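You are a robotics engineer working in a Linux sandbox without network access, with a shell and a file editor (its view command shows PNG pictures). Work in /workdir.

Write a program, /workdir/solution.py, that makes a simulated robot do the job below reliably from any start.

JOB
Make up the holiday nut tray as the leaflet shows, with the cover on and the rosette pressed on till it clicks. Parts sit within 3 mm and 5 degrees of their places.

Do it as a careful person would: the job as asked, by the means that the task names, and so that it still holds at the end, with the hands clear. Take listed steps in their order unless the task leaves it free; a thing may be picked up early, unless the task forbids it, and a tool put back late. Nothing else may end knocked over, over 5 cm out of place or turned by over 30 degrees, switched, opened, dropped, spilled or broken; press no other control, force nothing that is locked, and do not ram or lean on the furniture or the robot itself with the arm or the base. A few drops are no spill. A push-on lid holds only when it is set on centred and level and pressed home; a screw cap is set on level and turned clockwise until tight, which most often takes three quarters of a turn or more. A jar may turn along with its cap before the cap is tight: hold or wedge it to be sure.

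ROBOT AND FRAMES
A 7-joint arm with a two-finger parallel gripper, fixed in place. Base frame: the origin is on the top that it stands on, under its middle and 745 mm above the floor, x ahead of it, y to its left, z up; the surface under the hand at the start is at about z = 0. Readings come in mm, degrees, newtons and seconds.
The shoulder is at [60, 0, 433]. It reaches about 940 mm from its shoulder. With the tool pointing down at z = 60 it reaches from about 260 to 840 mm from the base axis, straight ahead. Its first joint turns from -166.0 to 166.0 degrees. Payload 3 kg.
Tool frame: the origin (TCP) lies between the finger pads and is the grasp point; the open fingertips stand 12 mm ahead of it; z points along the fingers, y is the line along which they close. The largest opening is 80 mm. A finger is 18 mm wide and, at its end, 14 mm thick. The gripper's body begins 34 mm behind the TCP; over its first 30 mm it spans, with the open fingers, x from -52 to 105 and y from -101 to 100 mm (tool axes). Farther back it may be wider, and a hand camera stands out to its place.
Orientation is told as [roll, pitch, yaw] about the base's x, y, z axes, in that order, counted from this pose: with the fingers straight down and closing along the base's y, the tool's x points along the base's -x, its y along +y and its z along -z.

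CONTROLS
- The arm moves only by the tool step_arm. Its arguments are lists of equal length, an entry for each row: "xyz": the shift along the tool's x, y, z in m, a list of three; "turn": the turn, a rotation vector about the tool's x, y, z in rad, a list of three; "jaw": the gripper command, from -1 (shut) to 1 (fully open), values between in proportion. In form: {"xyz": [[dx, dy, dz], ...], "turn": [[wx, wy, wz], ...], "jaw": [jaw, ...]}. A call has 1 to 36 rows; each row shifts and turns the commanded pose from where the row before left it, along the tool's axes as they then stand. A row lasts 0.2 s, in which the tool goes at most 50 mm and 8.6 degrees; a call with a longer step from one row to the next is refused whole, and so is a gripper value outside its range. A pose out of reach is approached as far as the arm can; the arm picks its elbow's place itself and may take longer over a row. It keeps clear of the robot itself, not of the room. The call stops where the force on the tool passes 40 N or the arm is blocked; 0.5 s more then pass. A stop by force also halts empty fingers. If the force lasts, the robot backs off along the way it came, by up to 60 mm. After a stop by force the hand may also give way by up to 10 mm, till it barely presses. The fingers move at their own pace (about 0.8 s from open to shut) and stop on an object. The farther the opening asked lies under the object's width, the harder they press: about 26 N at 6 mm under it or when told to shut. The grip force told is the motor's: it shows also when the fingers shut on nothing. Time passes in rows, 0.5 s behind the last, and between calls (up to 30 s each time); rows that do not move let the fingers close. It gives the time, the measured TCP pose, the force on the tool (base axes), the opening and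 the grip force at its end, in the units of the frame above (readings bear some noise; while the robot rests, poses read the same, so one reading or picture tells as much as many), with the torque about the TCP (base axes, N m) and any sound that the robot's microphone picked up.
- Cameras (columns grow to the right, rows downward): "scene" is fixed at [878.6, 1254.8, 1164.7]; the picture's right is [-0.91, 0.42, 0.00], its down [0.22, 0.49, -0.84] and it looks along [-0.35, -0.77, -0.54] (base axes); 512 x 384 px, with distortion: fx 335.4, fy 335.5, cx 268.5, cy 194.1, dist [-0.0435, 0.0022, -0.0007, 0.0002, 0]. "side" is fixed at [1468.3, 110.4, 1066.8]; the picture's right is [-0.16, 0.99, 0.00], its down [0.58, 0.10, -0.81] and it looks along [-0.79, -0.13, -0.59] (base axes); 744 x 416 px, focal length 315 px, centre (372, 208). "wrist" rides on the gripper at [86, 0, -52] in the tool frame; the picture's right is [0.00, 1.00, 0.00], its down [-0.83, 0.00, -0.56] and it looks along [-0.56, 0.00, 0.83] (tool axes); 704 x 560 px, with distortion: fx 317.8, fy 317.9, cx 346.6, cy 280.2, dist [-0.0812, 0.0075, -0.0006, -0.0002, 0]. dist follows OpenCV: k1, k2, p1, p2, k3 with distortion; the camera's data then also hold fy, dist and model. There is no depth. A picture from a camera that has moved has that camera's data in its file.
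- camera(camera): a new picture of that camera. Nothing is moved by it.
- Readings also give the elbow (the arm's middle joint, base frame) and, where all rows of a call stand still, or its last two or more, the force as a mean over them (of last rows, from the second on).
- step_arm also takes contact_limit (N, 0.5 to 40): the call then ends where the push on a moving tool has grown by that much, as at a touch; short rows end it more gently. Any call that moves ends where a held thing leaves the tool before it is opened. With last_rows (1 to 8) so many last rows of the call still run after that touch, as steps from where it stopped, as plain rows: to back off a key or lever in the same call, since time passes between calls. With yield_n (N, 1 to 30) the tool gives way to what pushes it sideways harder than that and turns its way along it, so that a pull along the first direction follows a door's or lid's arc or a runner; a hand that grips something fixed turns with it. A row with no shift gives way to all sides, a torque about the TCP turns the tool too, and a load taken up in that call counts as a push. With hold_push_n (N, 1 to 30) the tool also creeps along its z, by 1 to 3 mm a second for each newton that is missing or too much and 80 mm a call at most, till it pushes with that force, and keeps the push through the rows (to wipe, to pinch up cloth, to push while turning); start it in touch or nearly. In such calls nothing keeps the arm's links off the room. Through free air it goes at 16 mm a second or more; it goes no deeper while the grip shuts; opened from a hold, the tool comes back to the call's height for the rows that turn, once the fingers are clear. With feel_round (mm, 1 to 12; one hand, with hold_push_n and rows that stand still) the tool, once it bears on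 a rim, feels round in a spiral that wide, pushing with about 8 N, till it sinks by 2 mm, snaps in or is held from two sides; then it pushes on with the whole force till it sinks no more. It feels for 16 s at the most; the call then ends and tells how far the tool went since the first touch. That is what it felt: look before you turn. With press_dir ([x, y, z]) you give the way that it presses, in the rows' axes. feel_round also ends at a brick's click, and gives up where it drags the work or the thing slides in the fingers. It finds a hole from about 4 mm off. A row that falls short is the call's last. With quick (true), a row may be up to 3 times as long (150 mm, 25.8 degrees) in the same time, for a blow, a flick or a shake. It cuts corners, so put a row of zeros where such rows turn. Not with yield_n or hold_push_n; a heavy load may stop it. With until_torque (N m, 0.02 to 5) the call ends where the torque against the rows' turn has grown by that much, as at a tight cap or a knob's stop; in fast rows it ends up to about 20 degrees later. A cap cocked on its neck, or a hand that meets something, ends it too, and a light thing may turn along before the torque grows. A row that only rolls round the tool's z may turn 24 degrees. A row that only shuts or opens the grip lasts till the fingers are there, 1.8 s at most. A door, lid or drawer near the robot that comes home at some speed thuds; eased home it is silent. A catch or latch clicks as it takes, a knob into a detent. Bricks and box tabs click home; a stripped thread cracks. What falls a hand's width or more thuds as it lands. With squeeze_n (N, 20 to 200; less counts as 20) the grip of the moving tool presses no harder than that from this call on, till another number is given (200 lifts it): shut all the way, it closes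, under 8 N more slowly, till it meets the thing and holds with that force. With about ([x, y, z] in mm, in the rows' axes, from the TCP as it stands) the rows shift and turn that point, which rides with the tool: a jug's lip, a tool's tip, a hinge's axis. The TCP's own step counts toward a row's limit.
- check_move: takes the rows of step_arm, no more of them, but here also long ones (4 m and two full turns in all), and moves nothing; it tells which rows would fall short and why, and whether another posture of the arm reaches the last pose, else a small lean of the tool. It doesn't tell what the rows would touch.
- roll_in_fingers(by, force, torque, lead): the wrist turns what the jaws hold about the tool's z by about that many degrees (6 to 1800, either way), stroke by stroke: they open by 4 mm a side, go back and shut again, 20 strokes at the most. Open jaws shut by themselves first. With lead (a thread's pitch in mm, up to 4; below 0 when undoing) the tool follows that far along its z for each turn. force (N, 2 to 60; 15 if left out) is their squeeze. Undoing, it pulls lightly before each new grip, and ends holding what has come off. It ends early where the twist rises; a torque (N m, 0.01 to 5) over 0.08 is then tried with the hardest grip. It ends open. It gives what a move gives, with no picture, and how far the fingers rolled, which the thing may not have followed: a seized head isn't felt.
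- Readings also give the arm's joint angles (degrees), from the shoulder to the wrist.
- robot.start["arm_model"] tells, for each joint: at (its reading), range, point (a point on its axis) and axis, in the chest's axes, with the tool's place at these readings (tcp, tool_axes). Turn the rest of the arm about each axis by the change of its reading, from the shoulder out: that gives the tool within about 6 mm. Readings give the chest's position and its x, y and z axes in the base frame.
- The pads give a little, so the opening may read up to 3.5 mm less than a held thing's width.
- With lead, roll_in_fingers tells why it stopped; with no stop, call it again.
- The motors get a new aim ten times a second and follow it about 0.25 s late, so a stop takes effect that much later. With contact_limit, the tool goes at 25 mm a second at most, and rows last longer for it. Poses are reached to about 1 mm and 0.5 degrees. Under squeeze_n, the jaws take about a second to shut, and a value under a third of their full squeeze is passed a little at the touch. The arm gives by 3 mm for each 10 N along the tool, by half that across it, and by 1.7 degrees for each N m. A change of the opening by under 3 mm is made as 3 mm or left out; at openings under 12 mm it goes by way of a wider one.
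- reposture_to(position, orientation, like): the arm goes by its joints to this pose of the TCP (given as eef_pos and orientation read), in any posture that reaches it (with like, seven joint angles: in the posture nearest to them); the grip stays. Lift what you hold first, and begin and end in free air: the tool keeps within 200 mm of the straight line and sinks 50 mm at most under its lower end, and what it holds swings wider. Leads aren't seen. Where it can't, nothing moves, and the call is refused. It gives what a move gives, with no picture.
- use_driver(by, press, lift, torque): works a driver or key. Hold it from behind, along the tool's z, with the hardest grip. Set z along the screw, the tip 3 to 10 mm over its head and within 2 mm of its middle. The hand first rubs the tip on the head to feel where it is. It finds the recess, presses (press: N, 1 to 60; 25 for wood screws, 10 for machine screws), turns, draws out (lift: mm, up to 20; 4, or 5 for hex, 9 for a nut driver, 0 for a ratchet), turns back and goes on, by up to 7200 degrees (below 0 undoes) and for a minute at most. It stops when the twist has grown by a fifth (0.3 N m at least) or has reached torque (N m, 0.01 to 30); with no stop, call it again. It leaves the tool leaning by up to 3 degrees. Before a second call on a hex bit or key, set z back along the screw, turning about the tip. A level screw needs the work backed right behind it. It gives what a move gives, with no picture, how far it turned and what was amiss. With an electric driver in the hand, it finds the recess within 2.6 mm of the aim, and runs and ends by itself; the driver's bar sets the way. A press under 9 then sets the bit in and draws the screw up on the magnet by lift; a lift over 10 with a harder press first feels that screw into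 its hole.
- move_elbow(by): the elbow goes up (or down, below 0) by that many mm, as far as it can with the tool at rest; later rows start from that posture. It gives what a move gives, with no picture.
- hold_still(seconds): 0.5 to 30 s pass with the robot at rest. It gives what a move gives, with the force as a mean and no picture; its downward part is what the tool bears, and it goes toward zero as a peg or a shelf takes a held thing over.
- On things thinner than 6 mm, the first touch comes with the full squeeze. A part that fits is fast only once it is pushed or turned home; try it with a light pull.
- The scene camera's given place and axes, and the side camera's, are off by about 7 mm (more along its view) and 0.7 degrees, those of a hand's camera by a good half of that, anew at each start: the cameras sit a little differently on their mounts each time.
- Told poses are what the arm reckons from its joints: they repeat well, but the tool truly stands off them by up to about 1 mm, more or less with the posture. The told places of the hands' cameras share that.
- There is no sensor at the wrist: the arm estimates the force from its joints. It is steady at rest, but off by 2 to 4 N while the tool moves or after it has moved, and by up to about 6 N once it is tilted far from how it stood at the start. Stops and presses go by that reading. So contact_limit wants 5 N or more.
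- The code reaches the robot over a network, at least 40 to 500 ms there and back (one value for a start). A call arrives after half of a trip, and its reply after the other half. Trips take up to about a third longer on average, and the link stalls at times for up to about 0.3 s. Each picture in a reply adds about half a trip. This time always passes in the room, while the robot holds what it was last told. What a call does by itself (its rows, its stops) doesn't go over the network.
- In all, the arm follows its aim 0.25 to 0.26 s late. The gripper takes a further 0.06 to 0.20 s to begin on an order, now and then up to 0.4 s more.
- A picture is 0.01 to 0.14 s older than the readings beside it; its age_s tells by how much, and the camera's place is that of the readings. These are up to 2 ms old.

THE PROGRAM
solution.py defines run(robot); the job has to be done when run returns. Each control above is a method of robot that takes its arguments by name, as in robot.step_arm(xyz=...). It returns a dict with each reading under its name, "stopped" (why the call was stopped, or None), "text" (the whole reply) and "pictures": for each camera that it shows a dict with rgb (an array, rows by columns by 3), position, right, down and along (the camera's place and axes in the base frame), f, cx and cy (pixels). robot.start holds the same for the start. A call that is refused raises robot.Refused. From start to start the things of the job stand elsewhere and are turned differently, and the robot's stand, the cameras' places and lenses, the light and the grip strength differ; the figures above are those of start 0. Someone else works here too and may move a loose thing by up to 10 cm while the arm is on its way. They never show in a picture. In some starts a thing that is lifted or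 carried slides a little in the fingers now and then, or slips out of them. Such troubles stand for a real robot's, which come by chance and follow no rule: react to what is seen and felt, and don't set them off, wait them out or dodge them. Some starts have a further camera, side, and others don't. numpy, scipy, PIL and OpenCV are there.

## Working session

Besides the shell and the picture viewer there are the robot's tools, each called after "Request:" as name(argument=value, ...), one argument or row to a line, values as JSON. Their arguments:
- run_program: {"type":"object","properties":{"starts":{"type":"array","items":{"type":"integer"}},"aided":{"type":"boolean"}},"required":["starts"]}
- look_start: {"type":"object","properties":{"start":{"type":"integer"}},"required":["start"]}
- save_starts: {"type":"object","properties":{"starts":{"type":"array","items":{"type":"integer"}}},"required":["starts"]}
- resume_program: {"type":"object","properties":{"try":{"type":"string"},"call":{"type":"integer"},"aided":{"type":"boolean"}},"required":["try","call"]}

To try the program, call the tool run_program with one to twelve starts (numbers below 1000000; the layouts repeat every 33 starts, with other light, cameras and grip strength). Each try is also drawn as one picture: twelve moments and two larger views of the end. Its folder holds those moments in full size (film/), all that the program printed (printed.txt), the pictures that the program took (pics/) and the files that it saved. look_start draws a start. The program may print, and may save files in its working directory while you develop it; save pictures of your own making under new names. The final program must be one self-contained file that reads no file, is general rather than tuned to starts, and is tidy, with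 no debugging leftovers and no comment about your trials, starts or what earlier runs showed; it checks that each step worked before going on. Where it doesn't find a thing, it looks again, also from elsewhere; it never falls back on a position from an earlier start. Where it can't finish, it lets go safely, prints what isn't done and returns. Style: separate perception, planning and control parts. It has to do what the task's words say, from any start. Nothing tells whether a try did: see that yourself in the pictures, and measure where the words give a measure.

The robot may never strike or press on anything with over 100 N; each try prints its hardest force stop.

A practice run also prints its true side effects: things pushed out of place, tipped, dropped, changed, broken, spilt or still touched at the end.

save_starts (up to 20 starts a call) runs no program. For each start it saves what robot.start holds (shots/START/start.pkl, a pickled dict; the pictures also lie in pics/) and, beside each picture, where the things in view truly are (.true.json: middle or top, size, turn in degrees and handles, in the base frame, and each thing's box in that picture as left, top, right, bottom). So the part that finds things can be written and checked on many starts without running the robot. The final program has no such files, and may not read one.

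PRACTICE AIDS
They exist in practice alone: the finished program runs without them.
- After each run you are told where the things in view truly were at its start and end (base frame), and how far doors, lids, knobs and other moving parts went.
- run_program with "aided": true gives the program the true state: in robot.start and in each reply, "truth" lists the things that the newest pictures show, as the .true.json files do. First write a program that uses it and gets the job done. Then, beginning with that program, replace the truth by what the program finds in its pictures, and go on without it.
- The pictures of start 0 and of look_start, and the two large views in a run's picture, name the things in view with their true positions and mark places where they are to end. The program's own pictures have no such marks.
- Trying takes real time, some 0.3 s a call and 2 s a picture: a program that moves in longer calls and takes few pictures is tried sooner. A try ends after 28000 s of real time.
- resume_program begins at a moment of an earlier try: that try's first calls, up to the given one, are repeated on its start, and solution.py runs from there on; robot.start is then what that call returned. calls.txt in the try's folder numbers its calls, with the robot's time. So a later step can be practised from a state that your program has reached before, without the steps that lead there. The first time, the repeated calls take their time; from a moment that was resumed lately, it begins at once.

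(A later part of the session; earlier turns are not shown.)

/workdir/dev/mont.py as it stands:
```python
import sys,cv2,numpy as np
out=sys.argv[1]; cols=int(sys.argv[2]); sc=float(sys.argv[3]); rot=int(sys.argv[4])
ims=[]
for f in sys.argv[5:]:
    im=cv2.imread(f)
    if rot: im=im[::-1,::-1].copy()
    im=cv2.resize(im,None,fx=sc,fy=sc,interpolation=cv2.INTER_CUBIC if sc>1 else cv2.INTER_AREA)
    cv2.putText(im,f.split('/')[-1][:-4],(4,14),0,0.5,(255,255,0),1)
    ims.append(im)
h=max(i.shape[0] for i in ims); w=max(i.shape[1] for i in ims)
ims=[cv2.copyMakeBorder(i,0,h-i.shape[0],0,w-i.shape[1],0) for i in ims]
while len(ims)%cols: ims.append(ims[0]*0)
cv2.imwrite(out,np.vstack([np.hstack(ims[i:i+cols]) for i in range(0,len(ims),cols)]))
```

Request:
run_program(
  starts=[0,2,4,7,9,14,17,19,24,25,29,31],
  aided=true,
)

```text
start 0: the program ran to its end; ended at 98 s after 71 calls; force stops 0; side effects: none; picture: runs/008_start0/film.png
truly, at the start (base frame, mm): marble tray middle [460.0, 94.0, 18.0], turned -137.0 degrees; long divider middle [605.0, 229.0, 19.0], turned -45.0 degrees; short divider middle [381.0, -44.0, 19.0], turned -45.0 degrees; long divider middle [578.0, 202.0, 19.0], turned -45.0 degrees; short divider middle [354.0, -71.0, 19.0], turned -45.0 degrees; hazelnut cup middle [711.0, 335.0, 27.0], turned -135.0 degrees; chickpea cup middle [660.0, 413.0, 27.0], turned 52.0 degrees; pistachio cup middle [712.0, 482.0, 27.0], turned -148.0 degrees; raisin cup middle [550.0, 378.0, 25.0], turned -52.0 degrees; turkish delight cup middle [822.0, 345.0, 27.0], turned -90.0 degrees; raisin cup middle [795.0, 246.0, 27.0], turned 144.0 degrees; pistachio cup middle [768.0, 392.0, 27.0], turned -135.0 degrees; chickpea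 cup middle [615.0, 321.0, 27.0], turned -171.0 degrees; hazelnut cup middle [601.0, 493.0, 19.0], turned 143.0 degrees; tray cover middle [267.0, -204.0, 42.0], turned 133.0 degrees; rosette middle [280.0, 57.0, 19.0], turned -135.0 degrees
truly, at the end (base frame, mm): marble tray middle [460.0, 94.0, 18.0], turned -137.0 degrees; long divider middle [605.0, 229.0, 19.0], turned -45.0 degrees; short divider middle [381.0, -44.0, 19.0], turned -45.0 degrees; long divider middle [578.0, 202.0, 19.0], turned -45.0 degrees; short divider middle [354.0, -71.0, 19.0], turned -45.0 degrees; hazelnut cup middle [711.0, 335.0, 27.0], turned -135.0 degrees; chickpea cup middle [660.0, 413.0, 27.0], turned 52.0 degrees; pistachio cup middle [712.0, 482.0, 27.0], turned -148.0 degrees; raisin cup middle [550.0, 378.0, 25.0], turned -52.0 degrees; turkish delight cup middle [822.0, 345.0, 27.0], turned -90.0 degrees; raisin cup middle [795.0, 246.0, 27.0], turned 144.0 degrees; pistachio cup middle [768.0, 392.0, 27.0], turned -135.0 degrees; chickpea cup middle [615.0, 321.0, 27.0], turned -171.0 degrees; hazelnut cup middle [601.0, 493.0, 19.0], turned 143.0 degrees; tray cover middle [267.0, -204.0, 42.0], turned 133.0 degrees; rosette middle [280.0, 57.0, 19.0], turned -135.0 degrees
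23

start 2: the program ran to its end; ended at 76 s after 74 calls; force stops 0; side effects: none; picture: runs/008_start2/film.png
truly, at the start (base frame, mm): marble tray middle [297.0, -57.0, 18.0], turned -168.0 degrees; long divider middle [316.0, 140.0, 19.0], turned 0.0 degrees; short divider middle [351.0, -212.0, 19.0], turned 0.0 degrees; long divider middle [316.0, 102.0, 19.0], turned 0.0 degrees; short divider middle [351.0, -250.0, 19.0], turned 0.0 degrees; hazelnut cup middle [316.0, 290.0, 27.0], turned -90.0 degrees; chickpea cup middle [218.0, 293.0, 27.0], turned -153.0 degrees; pistachio cup middle [401.0, 210.0, 27.0], turned -90.0 degrees; raisin cup middle [231.0, 210.0, 27.0], turned -90.0 degrees; turkish delight cup middle [467.0, 398.0, 24.0], turned -111.0 degrees; raisin cup middle [435.0, 310.0, 27.0], turned -170.0 degrees; pistachio cup middle [316.0, 370.0, 27.0], turned -90.0 degrees; chickpea cup middle [316.0, 210.0, 27.0], turned -90.0 degrees; hazelnut cup middle [88.0, 246.0, 19.0], turned -109.0 degrees; tray cover middle [316.0, -400.0, 42.0], turned -90.0 degrees; rosette middle [185.0, -243.0, 19.0], turned 156.0 degrees
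truly, at the end (base frame, mm): marble tray middle [297.0, -57.0, 18.0], turned -168.0 degrees; long divider middle [316.0, 140.0, 19.0], turned 0.0 degrees; short divider middle [351.0, -212.0, 19.0], turned 0.0 degrees; long divider middle [316.0, 102.0, 19.0], turned 0.0 degrees; short divider middle [351.0, -250.0, 19.0], turned 0.0 degrees; hazelnut cup middle [316.0, 290.0, 27.0], turned -90.0 degrees; chickpea cup middle [218.0, 293.0, 27.0], turned -153.0 degrees; pistachio cup middle [401.0, 210.0, 27.0], turned -90.0 degrees; raisin cup middle [231.0, 210.0, 27.0], turned -90.0 degrees; turkish delight cup middle [467.0, 398.0, 24.0], turned -111.0 degrees; raisin cup middle [435.0, 310.0, 27.0], turned -170.0 degrees; pistachio cup middle [316.0, 370.0, 27.0], turned -90.0 degrees; chickpea cup middle [316.0, 210.0, 27.0], turned -90.0 degrees; hazelnut cup middle [88.0, 246.0, 19.0], turned -109.0 degrees; tray cover middle [316.0, -400.0, 42.0], turned -90.0 degrees; rosette middle [185.0, -243.0, 19.0], turned 156.0 degrees
21

start 4: the program ran to its end; ended at 97 s after 86 calls; force stops 0; side effects: none; picture: runs/008_start4/film.png
truly, at the start (base frame, mm): marble tray middle [471.0, 17.0, 18.0], turned -135.0 degrees; long divider middle [605.0, 159.0, 19.0], turned -45.0 degrees; short divider middle [381.0, -115.0, 19.0], turned -45.0 degrees; long divider middle [578.0, 132.0, 19.0], turned -45.0 degrees; short divider middle [354.0, -142.0, 19.0], turned -45.0 degrees; hazelnut cup middle [486.0, 250.0, 24.0], turned 55.0 degrees; chickpea cup middle [627.0, 398.0, 23.0], turned 52.0 degrees; pistachio cup middle [753.0, 123.0, 27.0], turned -106.0 degrees; raisin cup middle [730.0, 272.0, 27.0], turned 99.0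 degrees; turkish delight cup middle [841.0, 273.0, 27.0], turned 136.0 degrees; raisin cup middle [798.0, 192.0, 27.0], turned -76.0 degrees; pistachio cup middle [798.0, 335.0, 27.0], turned 89.0 degrees; chickpea cup middle [655.0, 208.0, 27.0], turned -135.0 degrees; hazelnut cup middle [557.0, 367.0, 19.0], turned 20.0 degrees; tray cover middle [223.0, -223.0, 42.0], turned -135.0 degrees; rosette middle [258.0, 14.0, 11.0], turned 155.0 degrees
truly, at the end (base frame, mm): marble tray middle [471.0, 17.0, 18.0], turned -135.0 degrees; long divider middle [605.0, 159.0, 19.0], turned -45.0 degrees; short divider middle [381.0, -115.0, 19.0], turned -45.0 degrees; long divider middle [578.0, 132.0, 19.0], turned -45.0 degrees; short divider middle [354.0, -142.0, 19.0], turned -45.0 degrees; hazelnut cup middle [486.0, 250.0, 24.0], turned 55.0 degrees; chickpea cup middle [627.0, 398.0, 23.0], turned 52.0 degrees; pistachio cup middle [753.0, 123.0, 27.0], turned -106.0 degrees; raisin cup middle [730.0, 272.0, 27.0], turned 99.0 degrees; turkish delight cup middle [841.0, 273.0, 27.0], turned 136.0 degrees; raisin cup middle [798.0, 192.0, 27.0], turned -76.0 degrees; pistachio cup middle [798.0, 335.0, 27.0], turned 89.0 degrees; chickpea cup middle [655.0, 208.0, 27.0], turned -135.0 degrees; hazelnut cup middle [557.0, 367.0, 19.0], turned 20.0 degrees; tray cover middle [223.0, -223.0, 42.0], turned -135.0 degrees; rosette middle [258.0, 14.0, 11.0], turned 155.0 degrees
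23

start 7: the program ran to its end; ended at 81 s after 75 calls; force stops 0; side effects: none; picture: runs/008_start7/film.png
truly, at the start (base frame, mm): marble tray middle [325.0, -62.0, 18.0], turned -2.0 degrees; long divider middle [316.0, 140.0, 19.0], turned 0.0 degrees; short divider middle [351.0, -212.0, 19.0], turned 0.0 degrees; long divider middle [316.0, 102.0, 19.0], turned 0.0 degrees; short divider middle [351.0, -250.0, 19.0], turned 0.0 degrees; hazelnut cup middle [262.0, 289.0, 27.0], turned 134.0 degrees; chickpea cup middle [234.0, 360.0, 27.0], turned -2.0 degrees; pistachio cup middle [401.0, 210.0, 27.0], turned -90.0 degrees; raisin cup middle [231.0, 210.0, 27.0], turned -90.0 degrees; turkish delight cup middle [467.0, 380.0, 24.0], turned 80.0 degrees; raisin cup middle [460.0, 278.0, 25.0], turned -81.0 degrees; pistachio cup middle [332.0, 403.0, 27.0], turned -29.0 degrees; chickpea cup middle [316.0, 210.0, 27.0], turned -90.0 degrees; hazelnut cup middle [103.0, 317.0, 19.0], turned -94.0 degrees; tray cover middle [316.0, -400.0, 42.0], turned -90.0 degrees; rosette middle [210.0, -231.0, 19.0], turned -90.0 degrees
truly, at the end (base frame, mm): marble tray middle [325.0, -62.0, 18.0], turned -2.0 degrees; long divider middle [316.0, 140.0, 19.0], turned 0.0 degrees; short divider middle [351.0, -212.0, 19.0], turned 0.0 degrees; long divider middle [316.0, 102.0, 19.0], turned 0.0 degrees; short divider middle [351.0, -250.0, 19.0], turned 0.0 degrees; hazelnut cup middle [262.0, 289.0, 27.0], turned 134.0 degrees; chickpea cup middle [234.0, 360.0, 27.0], turned -2.0 degrees; pistachio cup middle [401.0, 210.0, 27.0], turned -90.0 degrees; raisin cup middle [231.0, 210.0, 27.0], turned -90.0 degrees; turkish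 delight cup middle [467.0, 380.0, 24.0], turned 80.0 degrees; raisin cup middle [460.0, 278.0, 25.0], turned -81.0 degrees; pistachio cup middle [332.0, 403.0, 27.0], turned -29.0 degrees; chickpea cup middle [316.0, 210.0, 27.0], turned -90.0 degrees; hazelnut cup middle [103.0, 317.0, 19.0], turned -94.0 degrees; tray cover middle [316.0, -400.0, 42.0], turned -90.0 degrees; rosette middle [210.0, -231.0, 19.0], turned -90.0 degrees
23

start 9: the program ran to its end; ended at 75 s after 73 calls; force stops 0; side effects: none; picture: runs/008_start9/film.png
truly, at the start (base frame, mm): marble tray middle [438.0, 107.0, 18.0], turned -137.0 degrees; long divider middle [605.0, 229.0, 19.0], turned -45.0 degrees; short divider middle [381.0, -44.0, 19.0], turned -45.0 degrees; long divider middle [578.0, 202.0, 19.0], turned -45.0 degrees; short divider middle [354.0, -71.0, 19.0], turned -45.0 degrees; hazelnut cup middle [683.0, 515.0, 24.0], turned 32.0 degrees; chickpea cup middle [476.0, 517.0, 19.0], turned 38.0 degrees; pistachio cup middle [732.0, 210.0, 27.0], turned -10.0 degrees; raisin cup middle [579.0, 378.0, 27.0], turned 26.0 degrees; turkish delight cup middle [846.0, 307.0, 27.0], turned -35.0 degrees; raisin cup middle [771.0, 275.0, 27.0], turned -135.0 degrees; pistachio cup middle [768.0, 392.0, 27.0], turned -135.0 degrees; chickpea cup middle [701.0, 336.0, 27.0], turned 154.0 degrees; hazelnut cup middle [675.0, 415.0, 27.0], turned -52.0 degrees; tray cover middle [255.0, -194.0, 42.0], turned -49.0 degrees; rosette middle [254.0, 64.0, 19.0], turned 156.0 degrees
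truly, at the end (base frame, mm): marble tray middle [438.0, 107.0, 18.0], turned -137.0 degrees; long divider middle [605.0, 229.0, 19.0], turned -45.0 degrees; short divider middle [381.0, -44.0, 19.0], turned -45.0 degrees; long divider middle [578.0, 202.0, 19.0], turned -45.0 degrees; short divider middle [354.0, -71.0, 19.0], turned -45.0 degrees; hazelnut cup middle [683.0, 515.0, 24.0], turned 32.0 degrees; chickpea cup middle [476.0, 517.0, 19.0], turned 38.0 degrees; pistachio cup middle [732.0, 210.0, 27.0], turned -10.0 degrees; raisin cup middle [579.0, 378.0, 27.0], turned 26.0 degrees; turkish delight cup middle [846.0, 307.0, 27.0], turned -35.0 degrees; raisin cup middle [771.0, 275.0, 27.0], turned -135.0 degrees; pistachio cup middle [768.0, 392.0, 27.0], turned -135.0 degrees; chickpea cup middle [701.0, 336.0, 27.0], turned 154.0 degrees; hazelnut cup middle [675.0, 415.0, 27.0], turned -52.0 degrees; tray cover middle [255.0, -194.0, 42.0], turned -49.0 degrees; rosette middle [254.0, 64.0, 19.0], turned 156.0 degrees
22

start 14: the program ran to its end; ended at 107 s after 70 calls; force stops 0; side effects: none; picture: runs/008_start14/film.png
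truly, at the start (base frame, mm): marble tray middle [234.0, -185.0, 18.0], turned -136.0 degrees; long divider middle [393.0, -54.0, 19.0], turned -45.0 degrees; short divider middle [169.0, -327.0, 19.0], turned -45.0 degrees; long divider middle [366.0, -81.0, 19.0], turned -45.0 degrees; short divider middle [142.0, -354.0, 19.0], turned -45.0 degrees; hazelnut cup middle [489.0, 55.0, 27.0], turned -133.0 degrees; chickpea cup middle [329.0, 196.0, 19.0], turned -35.0 degrees; pistachio cup middle [503.0, -64.0, 27.0], turned -135.0 degrees; raisin cup middle [383.0, 68.0, 27.0], turned -7.0 degrees; turkish delight cup middle [656.0, 20.0, 27.0], turned 78.0 degrees; raisin cup middle [559.0, -8.0, 27.0], turned -135.0 degrees; pistachio cup middle [594.0, 98.0, 27.0], turned 90.0 degrees; chickpea cup middle [443.0, -4.0, 27.0], turned -135.0 degrees; hazelnut cup middle [474.0, 183.0, 27.0], turned -62.0 degrees; tray cover middle [11.0, -436.0, 42.0], turned -135.0 degrees; rosette middle [36.0, -231.0, 19.0], turned 84.0 degrees
truly, at the end (base frame, mm): marble tray middle [234.0, -185.0, 18.0], turned -136.0 degrees; long divider middle [393.0, -54.0, 19.0], turned -45.0 degrees; short divider middle [169.0, -327.0, 19.0], turned -45.0 degrees; long divider middle [366.0, -81.0, 19.0], turned -45.0 degrees; short divider middle [142.0, -354.0, 19.0], turned -45.0 degrees; hazelnut cup middle [489.0, 55.0, 27.0], turned -133.0 degrees; chickpea cup middle [329.0, 196.0, 19.0], turned -35.0 degrees; pistachio cup middle [503.0, -64.0, 27.0], turned -135.0 degrees; raisin cup middle [383.0, 68.0, 27.0], turned -7.0 degrees; turkish delight cup middle [656.0, 20.0, 27.0], turned 78.0 degrees; raisin cup middle [559.0, -8.0, 27.0], turned -135.0 degrees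; pistachio cup middle [594.0, 98.0, 27.0], turned 90.0 degrees; chickpea cup middle [443.0, -4.0, 27.0], turned -135.0 degrees; hazelnut cup middle [474.0, 183.0, 27.0], turned -62.0 degrees; tray cover middle [11.0, -436.0, 42.0], turned -135.0 degrees; rosette middle [36.0, -231.0, 19.0], turned 84.0 degrees
short None
22

start 17: the program ran to its end; ended at 87 s after 73 calls; force stops 0; side effects: none; picture: runs/008_start17/film.png
truly, at the start (base frame, mm): marble tray middle [438.0, 51.0, 18.0], turned -56.0 degrees; long divider middle [605.0, 159.0, 19.0], turned -45.0 degrees; short divider middle [381.0, -115.0, 19.0], turned -45.0 degrees; long divider middle [578.0, 132.0, 19.0], turned -45.0 degrees; short divider middle [354.0, -142.0, 19.0], turned -45.0 degrees; hazelnut cup middle [711.0, 265.0, 27.0], turned -135.0 degrees; chickpea cup middle [684.0, 359.0, 27.0], turned 56.0 degrees; pistachio cup middle [690.0, 139.0, 27.0], turned 50.0 degrees; raisin cup middle [544.0, 300.0, 25.0], turned 89.0 degrees; turkish delight cup middle [846.0, 289.0, 27.0], turned -75.0 degrees; raisin cup middle [746.0, 189.0, 27.0], turned 30.0 degrees; pistachio cup middle [779.0, 338.0, 27.0], turned -109.0 degrees; chickpea cup middle [614.0, 229.0, 27.0], turned 112.0 degrees; hazelnut cup middle [475.0, 467.0, 19.0], turned 76.0 degrees; tray cover middle [223.0, -223.0, 42.0], turned -135.0 degrees; rosette middle [246.0, 8.0, 14.0], turned -14.0 degrees
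truly, at the end (base frame, mm): marble tray middle [438.0, 51.0, 18.0], turned -56.0 degrees; long divider middle [605.0, 159.0, 19.0], turned -45.0 degrees; short divider middle [381.0, -115.0, 19.0], turned -45.0 degrees; long divider middle [578.0, 132.0, 19.0], turned -45.0 degrees; short divider middle [354.0, -142.0, 19.0], turned -45.0 degrees; hazelnut cup middle [711.0, 265.0, 27.0], turned -135.0 degrees; chickpea cup middle [684.0, 359.0, 27.0], turned 56.0 degrees; pistachio cup middle [690.0, 139.0, 27.0], turned 50.0 degrees; raisin cup middle [544.0, 300.0, 25.0], turned 89.0 degrees; turkish delight cup middle [846.0, 289.0, 27.0], turned -75.0 degrees; raisin cup middle [746.0, 189.0, 27.0], turned 30.0 degrees; pistachio cup middle [779.0, 338.0, 27.0], turned -109.0 degrees; chickpea cup middle [614.0, 229.0, 27.0], turned 112.0 degrees; hazelnut cup middle [475.0, 467.0, 19.0], turned 76.0 degrees; tray cover middle [223.0, -223.0, 42.0], turned -135.0 degrees; rosette middle [246.0, 8.0, 14.0], turned -14.0 degrees
short None
22

start 19: the program ran to its end; ended at 83 s after 92 calls; force stops 0; side effects: none; picture: runs/008_start19/film.png
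truly, at the start (base frame, mm): marble tray middle [253.0, -174.0, 18.0], turned -134.0 degrees; long divider middle [393.0, -54.0, 19.0], turned -45.0 degrees; short divider middle [169.0, -327.0, 19.0], turned -45.0 degrees; long divider middle [366.0, -81.0, 19.0], turned -45.0 degrees; short divider middle [142.0, -354.0, 19.0], turned -45.0 degrees; hazelnut cup middle [499.0, 52.0, 27.0], turned -135.0 degrees; chickpea cup middle [460.0, 193.0, 27.0], turned 151.0 degrees; pistachio cup middle [489.0, -81.0, 27.0], turned 121.0 degrees; raisin cup middle [359.0, 45.0, 27.0], turned -61.0 degrees; turkish delight cup middle [634.0, 60.0, 27.0], turned -148.0 degrees; raisin cup middle [569.0, 26.0, 27.0], turned -62.0 degrees; pistachio cup middle [536.0, 143.0, 27.0], turned 96.0 degrees; chickpea cup middle [445.0, 11.0, 27.0], turned 132.0 degrees; hazelnut cup middle [345.0, 200.0, 19.0], turned 91.0 degrees; tray cover middle [11.0, -436.0, 42.0], turned -135.0 degrees; leaflet middle [401.0, -408.0, 133.0], turned -130.0 degrees
truly, at the end (base frame, mm): marble tray middle [253.0, -174.0, 18.0], turned -134.0 degrees; long divider middle [393.0, -54.0, 19.0], turned -45.0 degrees; short divider middle [169.0, -327.0, 19.0], turned -45.0 degrees; long divider middle [366.0, -81.0, 19.0], turned -45.0 degrees; short divider middle [142.0, -354.0, 19.0], turned -45.0 degrees; hazelnut cup middle [499.0, 52.0, 27.0], turned -135.0 degrees; chickpea cup middle [460.0, 193.0, 27.0], turned 151.0 degrees; pistachio cup middle [489.0, -81.0, 27.0], turned 121.0 degrees; raisin cup middle [359.0, 45.0, 27.0], turned -61.0 degrees; turkish delight cup middle [634.0, 60.0, 27.0], turned -148.0 degrees; raisin cup middle [569.0, 26.0, 27.0], turned -62.0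 degrees; pistachio cup middle [536.0, 143.0, 27.0], turned 96.0 degrees; chickpea cup middle [445.0, 11.0, 27.0], turned 132.0 degrees; hazelnut cup middle [345.0, 200.0, 19.0], turned 91.0 degrees; tray cover middle [11.0, -436.0, 42.0], turned -135.0 degrees; rosette middle [2.0, -236.0, 14.0], turned 45.0 degrees
18

start 24: the program ran to its end; ended at 78 s after 74 calls; force stops 0; side effects: none; picture: runs/008_start24/film.png
truly, at the start (base frame, mm): marble tray middle [468.0, 85.0, 18.0], turned -133.0 degrees; long divider middle [605.0, 229.0, 19.0], turned -45.0 degrees; short divider middle [381.0, -45.0, 19.0], turned -45.0 degrees; long divider middle [578.0, 202.0, 19.0], turned -45.0 degrees; short divider middle [354.0, -71.0, 19.0], turned -45.0 degrees; hazelnut cup middle [711.0, 335.0, 27.0], turned -135.0 degrees; chickpea cup middle [656.0, 494.0, 23.0], turned 38.0 degrees; pistachio cup middle [735.0, 184.0, 27.0], turned 132.0 degrees; raisin cup middle [729.0, 455.0, 27.0], turned -111.0 degrees; turkish delight cup middle [828.0, 332.0, 27.0], turned -135.0 degrees; raisin cup middle [771.0, 275.0, 27.0], turned -135.0 degrees; pistachio cup middle [768.0, 392.0, 27.0], turned -135.0 degrees; chickpea cup middle [676.0, 256.0, 27.0], turned 136.0 degrees; hazelnut cup middle [630.0, 426.0, 27.0], turned 133.0 degrees; tray cover middle [223.0, -153.0, 42.0], turned -135.0 degrees; rosette middle [233.0, 64.0, 14.0], turned 17.0 degrees
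truly, at the end (base frame, mm): marble tray middle [468.0, 85.0, 18.0], turned -133.0 degrees; long divider middle [605.0, 229.0, 19.0], turned -45.0 degrees; short divider middle [381.0, -45.0, 19.0], turned -45.0 degrees; long divider middle [578.0, 202.0, 19.0], turned -45.0 degrees; short divider middle [354.0, -71.0, 19.0], turned -45.0 degrees; hazelnut cup middle [711.0, 335.0, 27.0], turned -135.0 degrees; chickpea cup middle [656.0, 494.0, 23.0], turned 38.0 degrees; pistachio cup middle [735.0, 184.0, 27.0], turned 132.0 degrees; raisin cup middle [729.0, 455.0, 27.0], turned -111.0 degrees; turkish delight cup middle [828.0, 332.0, 27.0], turned -135.0 degrees; raisin cup middle [771.0, 275.0, 27.0], turned -135.0 degrees; pistachio cup middle [768.0, 392.0, 27.0], turned -135.0 degrees; chickpea cup middle [676.0, 256.0, 27.0], turned 136.0 degrees; hazelnut cup middle [630.0, 426.0, 27.0], turned 133.0 degrees; tray cover middle [223.0, -153.0, 42.0], turned -135.0 degrees; rosette middle [233.0, 64.0, 14.0], turned 17.0 degrees
22

start 25: the program ran to its end; ended at 86 s after 73 calls; force stops 0; side effects: none; picture: runs/008_start25/film.png
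truly, at the start (base frame, mm): marble tray middle [286.0, 41.0, 18.0], turned -94.0 degrees; long divider middle [316.0, 240.0, 19.0], turned 0.0 degrees; short divider middle [351.0, -112.0, 19.0], turned 0.0 degrees; long divider middle [316.0, 202.0, 19.0], turned 0.0 degrees; short divider middle [351.0, -150.0, 19.0], turned 0.0 degrees; hazelnut cup middle [433.0, 411.0, 27.0], turned 52.0 degrees; chickpea cup middle [102.0, 413.0, 19.0], turned -144.0 degrees; pistachio cup middle [401.0, 310.0, 27.0], turned -90.0 degrees; raisin cup middle [165.0, 306.0, 23.0], turned -50.0 degrees; turkish delight cup middle [464.0, 494.0, 24.0], turned -138.0 degrees; raisin cup middle [331.0, 318.0, 27.0], turned 5.0 degrees; pistachio cup middle [304.0, 494.0, 27.0], turned -159.0 degrees; chickpea cup middle [255.0, 314.0, 27.0], turned -146.0 degrees; hazelnut cup middle [228.0, 463.0, 27.0], turned 73.0 degrees; tray cover middle [377.0, -301.0, 42.0], turned 177.0 degrees; rosette middle [210.0, -131.0, 19.0], turned -90.0 degrees
truly, at the end (base frame, mm): marble tray middle [286.0, 41.0, 18.0], turned -94.0 degrees; long divider middle [316.0, 240.0, 19.0], turned 0.0 degrees; short divider middle [351.0, -112.0, 19.0], turned 0.0 degrees; long divider middle [316.0, 202.0, 19.0], turned 0.0 degrees; short divider middle [351.0, -150.0, 19.0], turned 0.0 degrees; hazelnut cup middle [433.0, 411.0, 27.0], turned 52.0 degrees; chickpea cup middle [102.0, 413.0, 19.0], turned -144.0 degrees; pistachio cup middle [401.0, 310.0, 27.0], turned -90.0 degrees; raisin cup middle [165.0, 306.0, 23.0], turned -50.0 degrees; turkish delight cup middle [464.0, 494.0, 24.0], turned -138.0 degrees; raisin cup middle [331.0, 318.0, 27.0], turned 5.0 degrees; pistachio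 cup middle [304.0, 494.0, 27.0], turned -159.0 degrees; chickpea cup middle [255.0, 314.0, 27.0], turned -146.0 degrees; hazelnut cup middle [228.0, 463.0, 27.0], turned 73.0 degrees; tray cover middle [377.0, -301.0, 42.0], turned 177.0 degrees; rosette middle [210.0, -131.0, 19.0], turned -90.0 degrees
short None
20

start 29: the program ran to its end; ended at 85 s after 87 calls; force stops 0; side effects: none; picture: runs/008_start29/film.png
truly, at the start (base frame, mm): marble tray middle [462.0, 36.0, 18.0], turned 138.0 degrees; long divider middle [605.0, 158.0, 19.0], turned -45.0 degrees; short divider middle [381.0, -115.0, 19.0], turned -45.0 degrees; long divider middle [578.0, 132.0, 19.0], turned -45.0 degrees; short divider middle [354.0, -142.0, 19.0], turned -45.0 degrees; hazelnut cup middle [696.0, 264.0, 27.0], turned -74.0 degrees; chickpea cup middle [664.0, 429.0, 24.0], turned -48.0 degrees; pistachio cup middle [728.0, 119.0, 27.0], turned 62.0 degrees; raisin cup middle [506.0, 271.0, 24.0], turned 36.0 degrees; turkish delight cup middle [873.0, 252.0, 27.0], turned 97.0 degrees; raisin cup middle [816.0, 166.0, 25.0], turned 67.0 degrees; pistachio cup middle [788.0, 328.0, 27.0], turned 138.0 degrees; chickpea cup middle [655.0, 182.0, 27.0], turned -92.0 degrees; hazelnut cup middle [611.0, 349.0, 27.0], turned -103.0 degrees; tray cover middle [223.0, -223.0, 42.0], turned -135.0 degrees; rosette middle [268.0, -29.0, 19.0], turned -135.0 degrees
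truly, at the end (base frame, mm): marble tray middle [462.0, 36.0, 18.0], turned 138.0 degrees; long divider middle [605.0, 158.0, 19.0], turned -45.0 degrees; short divider middle [381.0, -115.0, 19.0], turned -45.0 degrees; long divider middle [578.0, 132.0, 19.0], turned -45.0 degrees; short divider middle [354.0, -142.0, 19.0], turned -45.0 degrees; hazelnut cup middle [696.0, 264.0, 27.0], turned -74.0 degrees; chickpea cup middle [664.0, 429.0, 24.0], turned -48.0 degrees; pistachio cup middle [728.0, 119.0, 27.0], turned 62.0 degrees; raisin cup middle [506.0, 271.0, 24.0], turned 36.0 degrees; turkish delight cup middle [873.0, 252.0, 27.0], turned 97.0 degrees; raisin cup middle [816.0, 166.0, 25.0], turned 67.0 degrees; pistachio cup middle [788.0, 328.0, 27.0], turned 138.0 degrees; chickpea cup middle [655.0, 182.0, 27.0], turned -92.0 degrees; hazelnut cup middle [611.0, 349.0, 27.0], turned -103.0 degrees; tray cover middle [223.0, -223.0, 42.0], turned -135.0 degrees; rosette middle [268.0, -29.0, 19.0], turned -135.0 degrees
23

start 31: the program ran to its end; ended at 82 s after 72 calls; force stops 0; side effects: none; picture: runs/008_start31/film.png
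truly, at the start (base frame, mm): marble tray middle [339.0, -302.0, 18.0], turned 177.0 degrees; long divider middle [540.0, -316.0, 19.0], turned -90.0 degrees; short divider middle [188.0, -351.0, 19.0], turned -90.0 degrees; long divider middle [502.0, -316.0, 19.0], turned -90.0 degrees; short divider middle [150.0, -351.0, 19.0], turned -90.0 degrees; hazelnut cup middle [690.0, -316.0, 27.0], turned 180.0 degrees; chickpea cup middle [774.0, -214.0, 27.0], turned 11.0 degrees; pistachio cup middle [763.0, -299.0, 27.0], turned -7.0 degrees; raisin cup middle [607.0, -215.0, 27.0], turned -93.0 degrees; turkish delight cup middle [773.0, -444.0, 27.0], turned 143.0 degrees; raisin cup middle [603.0, -447.0, 27.0], turned 157.0 degrees; pistachio cup middle [780.0, -367.0, 27.0], turned 103.0 degrees; chickpea cup middle [595.0, -311.0, 27.0], turned -35.0 degrees; hazelnut cup middle [677.0, -77.0, 19.0], turned 158.0 degrees; tray cover middle [0.0, -316.0, 42.0], turned 180.0 degrees; rosette middle [157.0, -193.0, 19.0], turned -44.0 degrees
truly, at the end (base frame, mm): marble tray middle [339.0, -302.0, 18.0], turned 177.0 degrees; long divider middle [540.0, -316.0, 19.0], turned -90.0 degrees; short divider middle [188.0, -351.0, 19.0], turned -90.0 degrees; long divider middle [502.0, -316.0, 19.0], turned -90.0 degrees; short divider middle [150.0, -351.0, 19.0], turned -90.0 degrees; hazelnut cup middle [690.0, -316.0, 27.0], turned 180.0 degrees; chickpea cup middle [774.0, -214.0, 27.0], turned 11.0 degrees; pistachio cup middle [763.0, -299.0, 27.0], turned -7.0 degrees; raisin cup middle [607.0, -215.0, 27.0], turned -93.0 degrees; turkish delight cup middle [773.0, -444.0, 27.0], turned 143.0 degrees; raisin cup middle [603.0, -447.0, 27.0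], turned 157.0 degrees; pistachio cup middle [780.0, -367.0, 27.0], turned 103.0 degrees; chickpea cup middle [595.0, -311.0, 27.0], turned -35.0 degrees; hazelnut cup middle [677.0, -77.0, 19.0], turned 158.0 degrees; tray cover middle [0.0, -316.0, 42.0], turned 180.0 degrees; rosette middle [157.0, -193.0, 19.0], turned -44.0 degrees
24
```

```bash
cd /workdir
cat > dev/data.py <<'EOF'
import pickle,glob,cv2,numpy as np
RUNS={int(d.split('start')[1]):d for d in sorted(glob.glob('/workdir/runs/00[78]_start*')) if glob.glob(d+'/log.pkl')}
def load(s):
    d=pickle.load(open(RUNS[s]+'/log.pkl','rb'))
    fs=sorted(glob.glob(RUNS[s]+'/pics/*_wrist.png'))[1:]
    for l,f in zip(d['log'],fs):
        l['file']=f; l['pic']['rgb']=cv2.imread(f)[...,::-1].copy()
    return d
def files(s,tag):
    d=pickle.load(open(RUNS[s]+'/log.pkl','rb')); fs=sorted(glob.glob(RUNS[s]+'/pics/*_wrist.png'))[1:]
    return [f for l,f in zip(d['log'],fs) if l['tag']==tag]
EOF
python3 - <<'EOF'
import sys,os; sys.path.insert(0,'dev')
from data import *
print(sorted(RUNS))
os.system('python3 dev/mont.py pics/m1.png 4 0.56 1 '+' '.join((files(s,'coverfar')+files(s,'cover'))[0] for s in sorted(RUNS) if s!=1))
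os.system('python3 dev/mont.py pics/m2.png 4 0.56 1 '+' '.join(files(s,'cup')[0] for s in sorted(RUNS) if s!=1))
EOF
```

```text
[0, 1, 2, 4, 7, 9, 14, 17, 19, 24, 25, 29, 31]Traceback (most recent call last):
  File "<stdin>", line 4, in <module>
  File "<stdin>", line 4, in <genexpr>
IndexError: list index out of range
```

View /workdir/pics/m1.png

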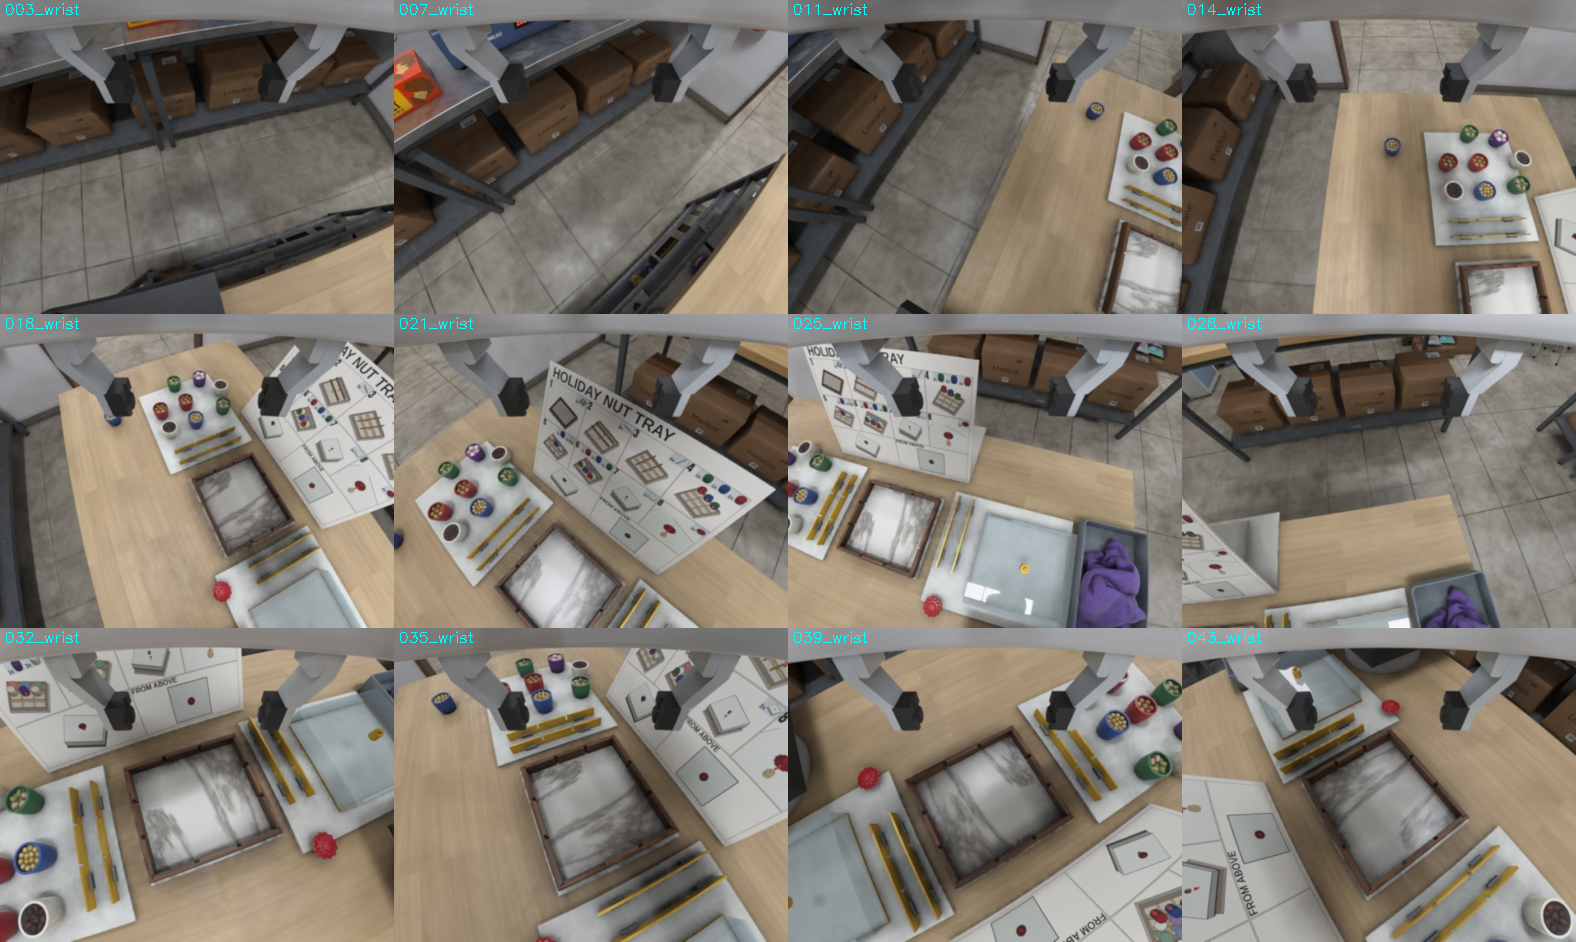

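View /workdir/pics/m2.png

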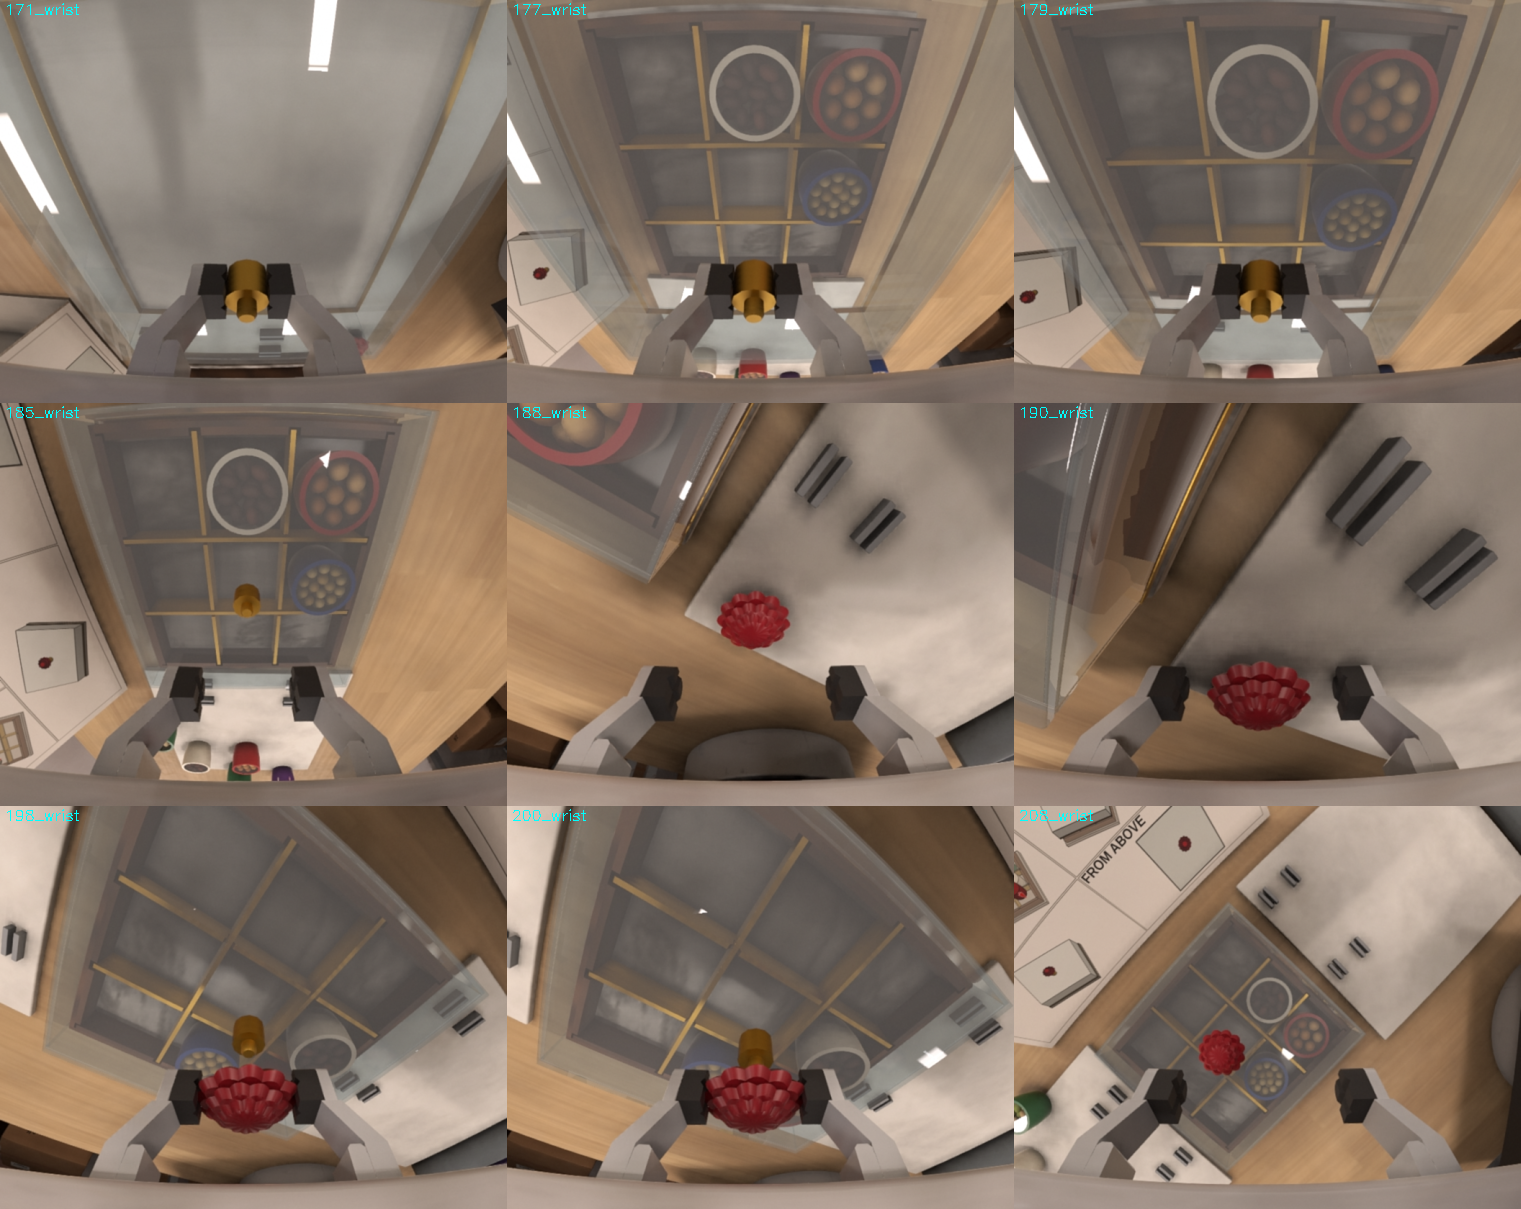

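```bash
cd /workdir && python3 - <<'EOF'
import sys,os,collections; sys.path.insert(0,'dev')
from data import *
for s in sorted(RUNS):
    d=pickle.load(open(RUNS[s]+'/log.pkl','rb')); print(s,dict(collections.Counter(l['tag'] for l in d['log'])))
os.system('python3 dev/mont.py pics/m3.png 4 0.56 1 '+' '.join((files(s,'coverfar')+files(s,'cover')+files(s,'survey')[-2:])[0] for s in sorted(RUNS) if s!=1))
os.system('python3 dev/mont.py pics/m4.png 4 0.56 1 '+' '.join(files(s,'cup')[0] for s in sorted(RUNS) if s!=1))
EOF
```

```text
0 {'survey': 8, 'tray': 4, 'div': 2, 'cup': 5, 'coverfar': 1, 'cover': 1, 'ros': 2}
1 {'survey': 8, 'tray': 4, 'div': 2, 'cup': 5, 'coverfar': 1, 'cover': 1, 'ros': 2}
2 {'survey': 8, 'tray': 1, 'div': 2, 'cup': 5, 'coverfar': 2, 'cover': 1, 'ros': 2}
4 {'survey': 8, 'tray': 4, 'div': 2, 'cup': 5, 'coverfar': 1, 'cover': 1, 'ros': 2}
7 {'survey': 8, 'tray': 3, 'div': 2, 'cup': 5, 'coverfar': 2, 'cover': 1, 'ros': 2}
9 {'survey': 8, 'tray': 4, 'div': 2, 'cup': 5, 'coverfar': 1, 'cover': 1, 'ros': 1}
14 {'survey': 8, 'tray': 2, 'div': 2, 'cup': 5, 'coverfar': 2, 'cover': 1, 'ros': 2}
17 {'survey': 8, 'tray': 4, 'div': 2, 'cup': 5, 'coverfar': 1, 'cover': 1, 'ros': 1}
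19 {'survey': 8, 'tray': 2, 'div': 2, 'cup': 5, 'ros': 1}
24 {'survey': 8, 'tray': 4, 'div': 2, 'cup': 5, 'cover': 1, 'ros': 2}
25 {'survey': 8, 'div': 2, 'cup': 5, 'coverfar': 2, 'cover': 1, 'ros': 2}
29 {'survey': 8, 'tray': 4, 'div': 2, 'cup': 5, 'coverfar': 1, 'cover': 1, 'ros': 2}
31 {'survey': 8, 'tray': 4, 'div': 2, 'cup': 5, 'coverfar': 2, 'cover': 1, 'ros': 2}
```

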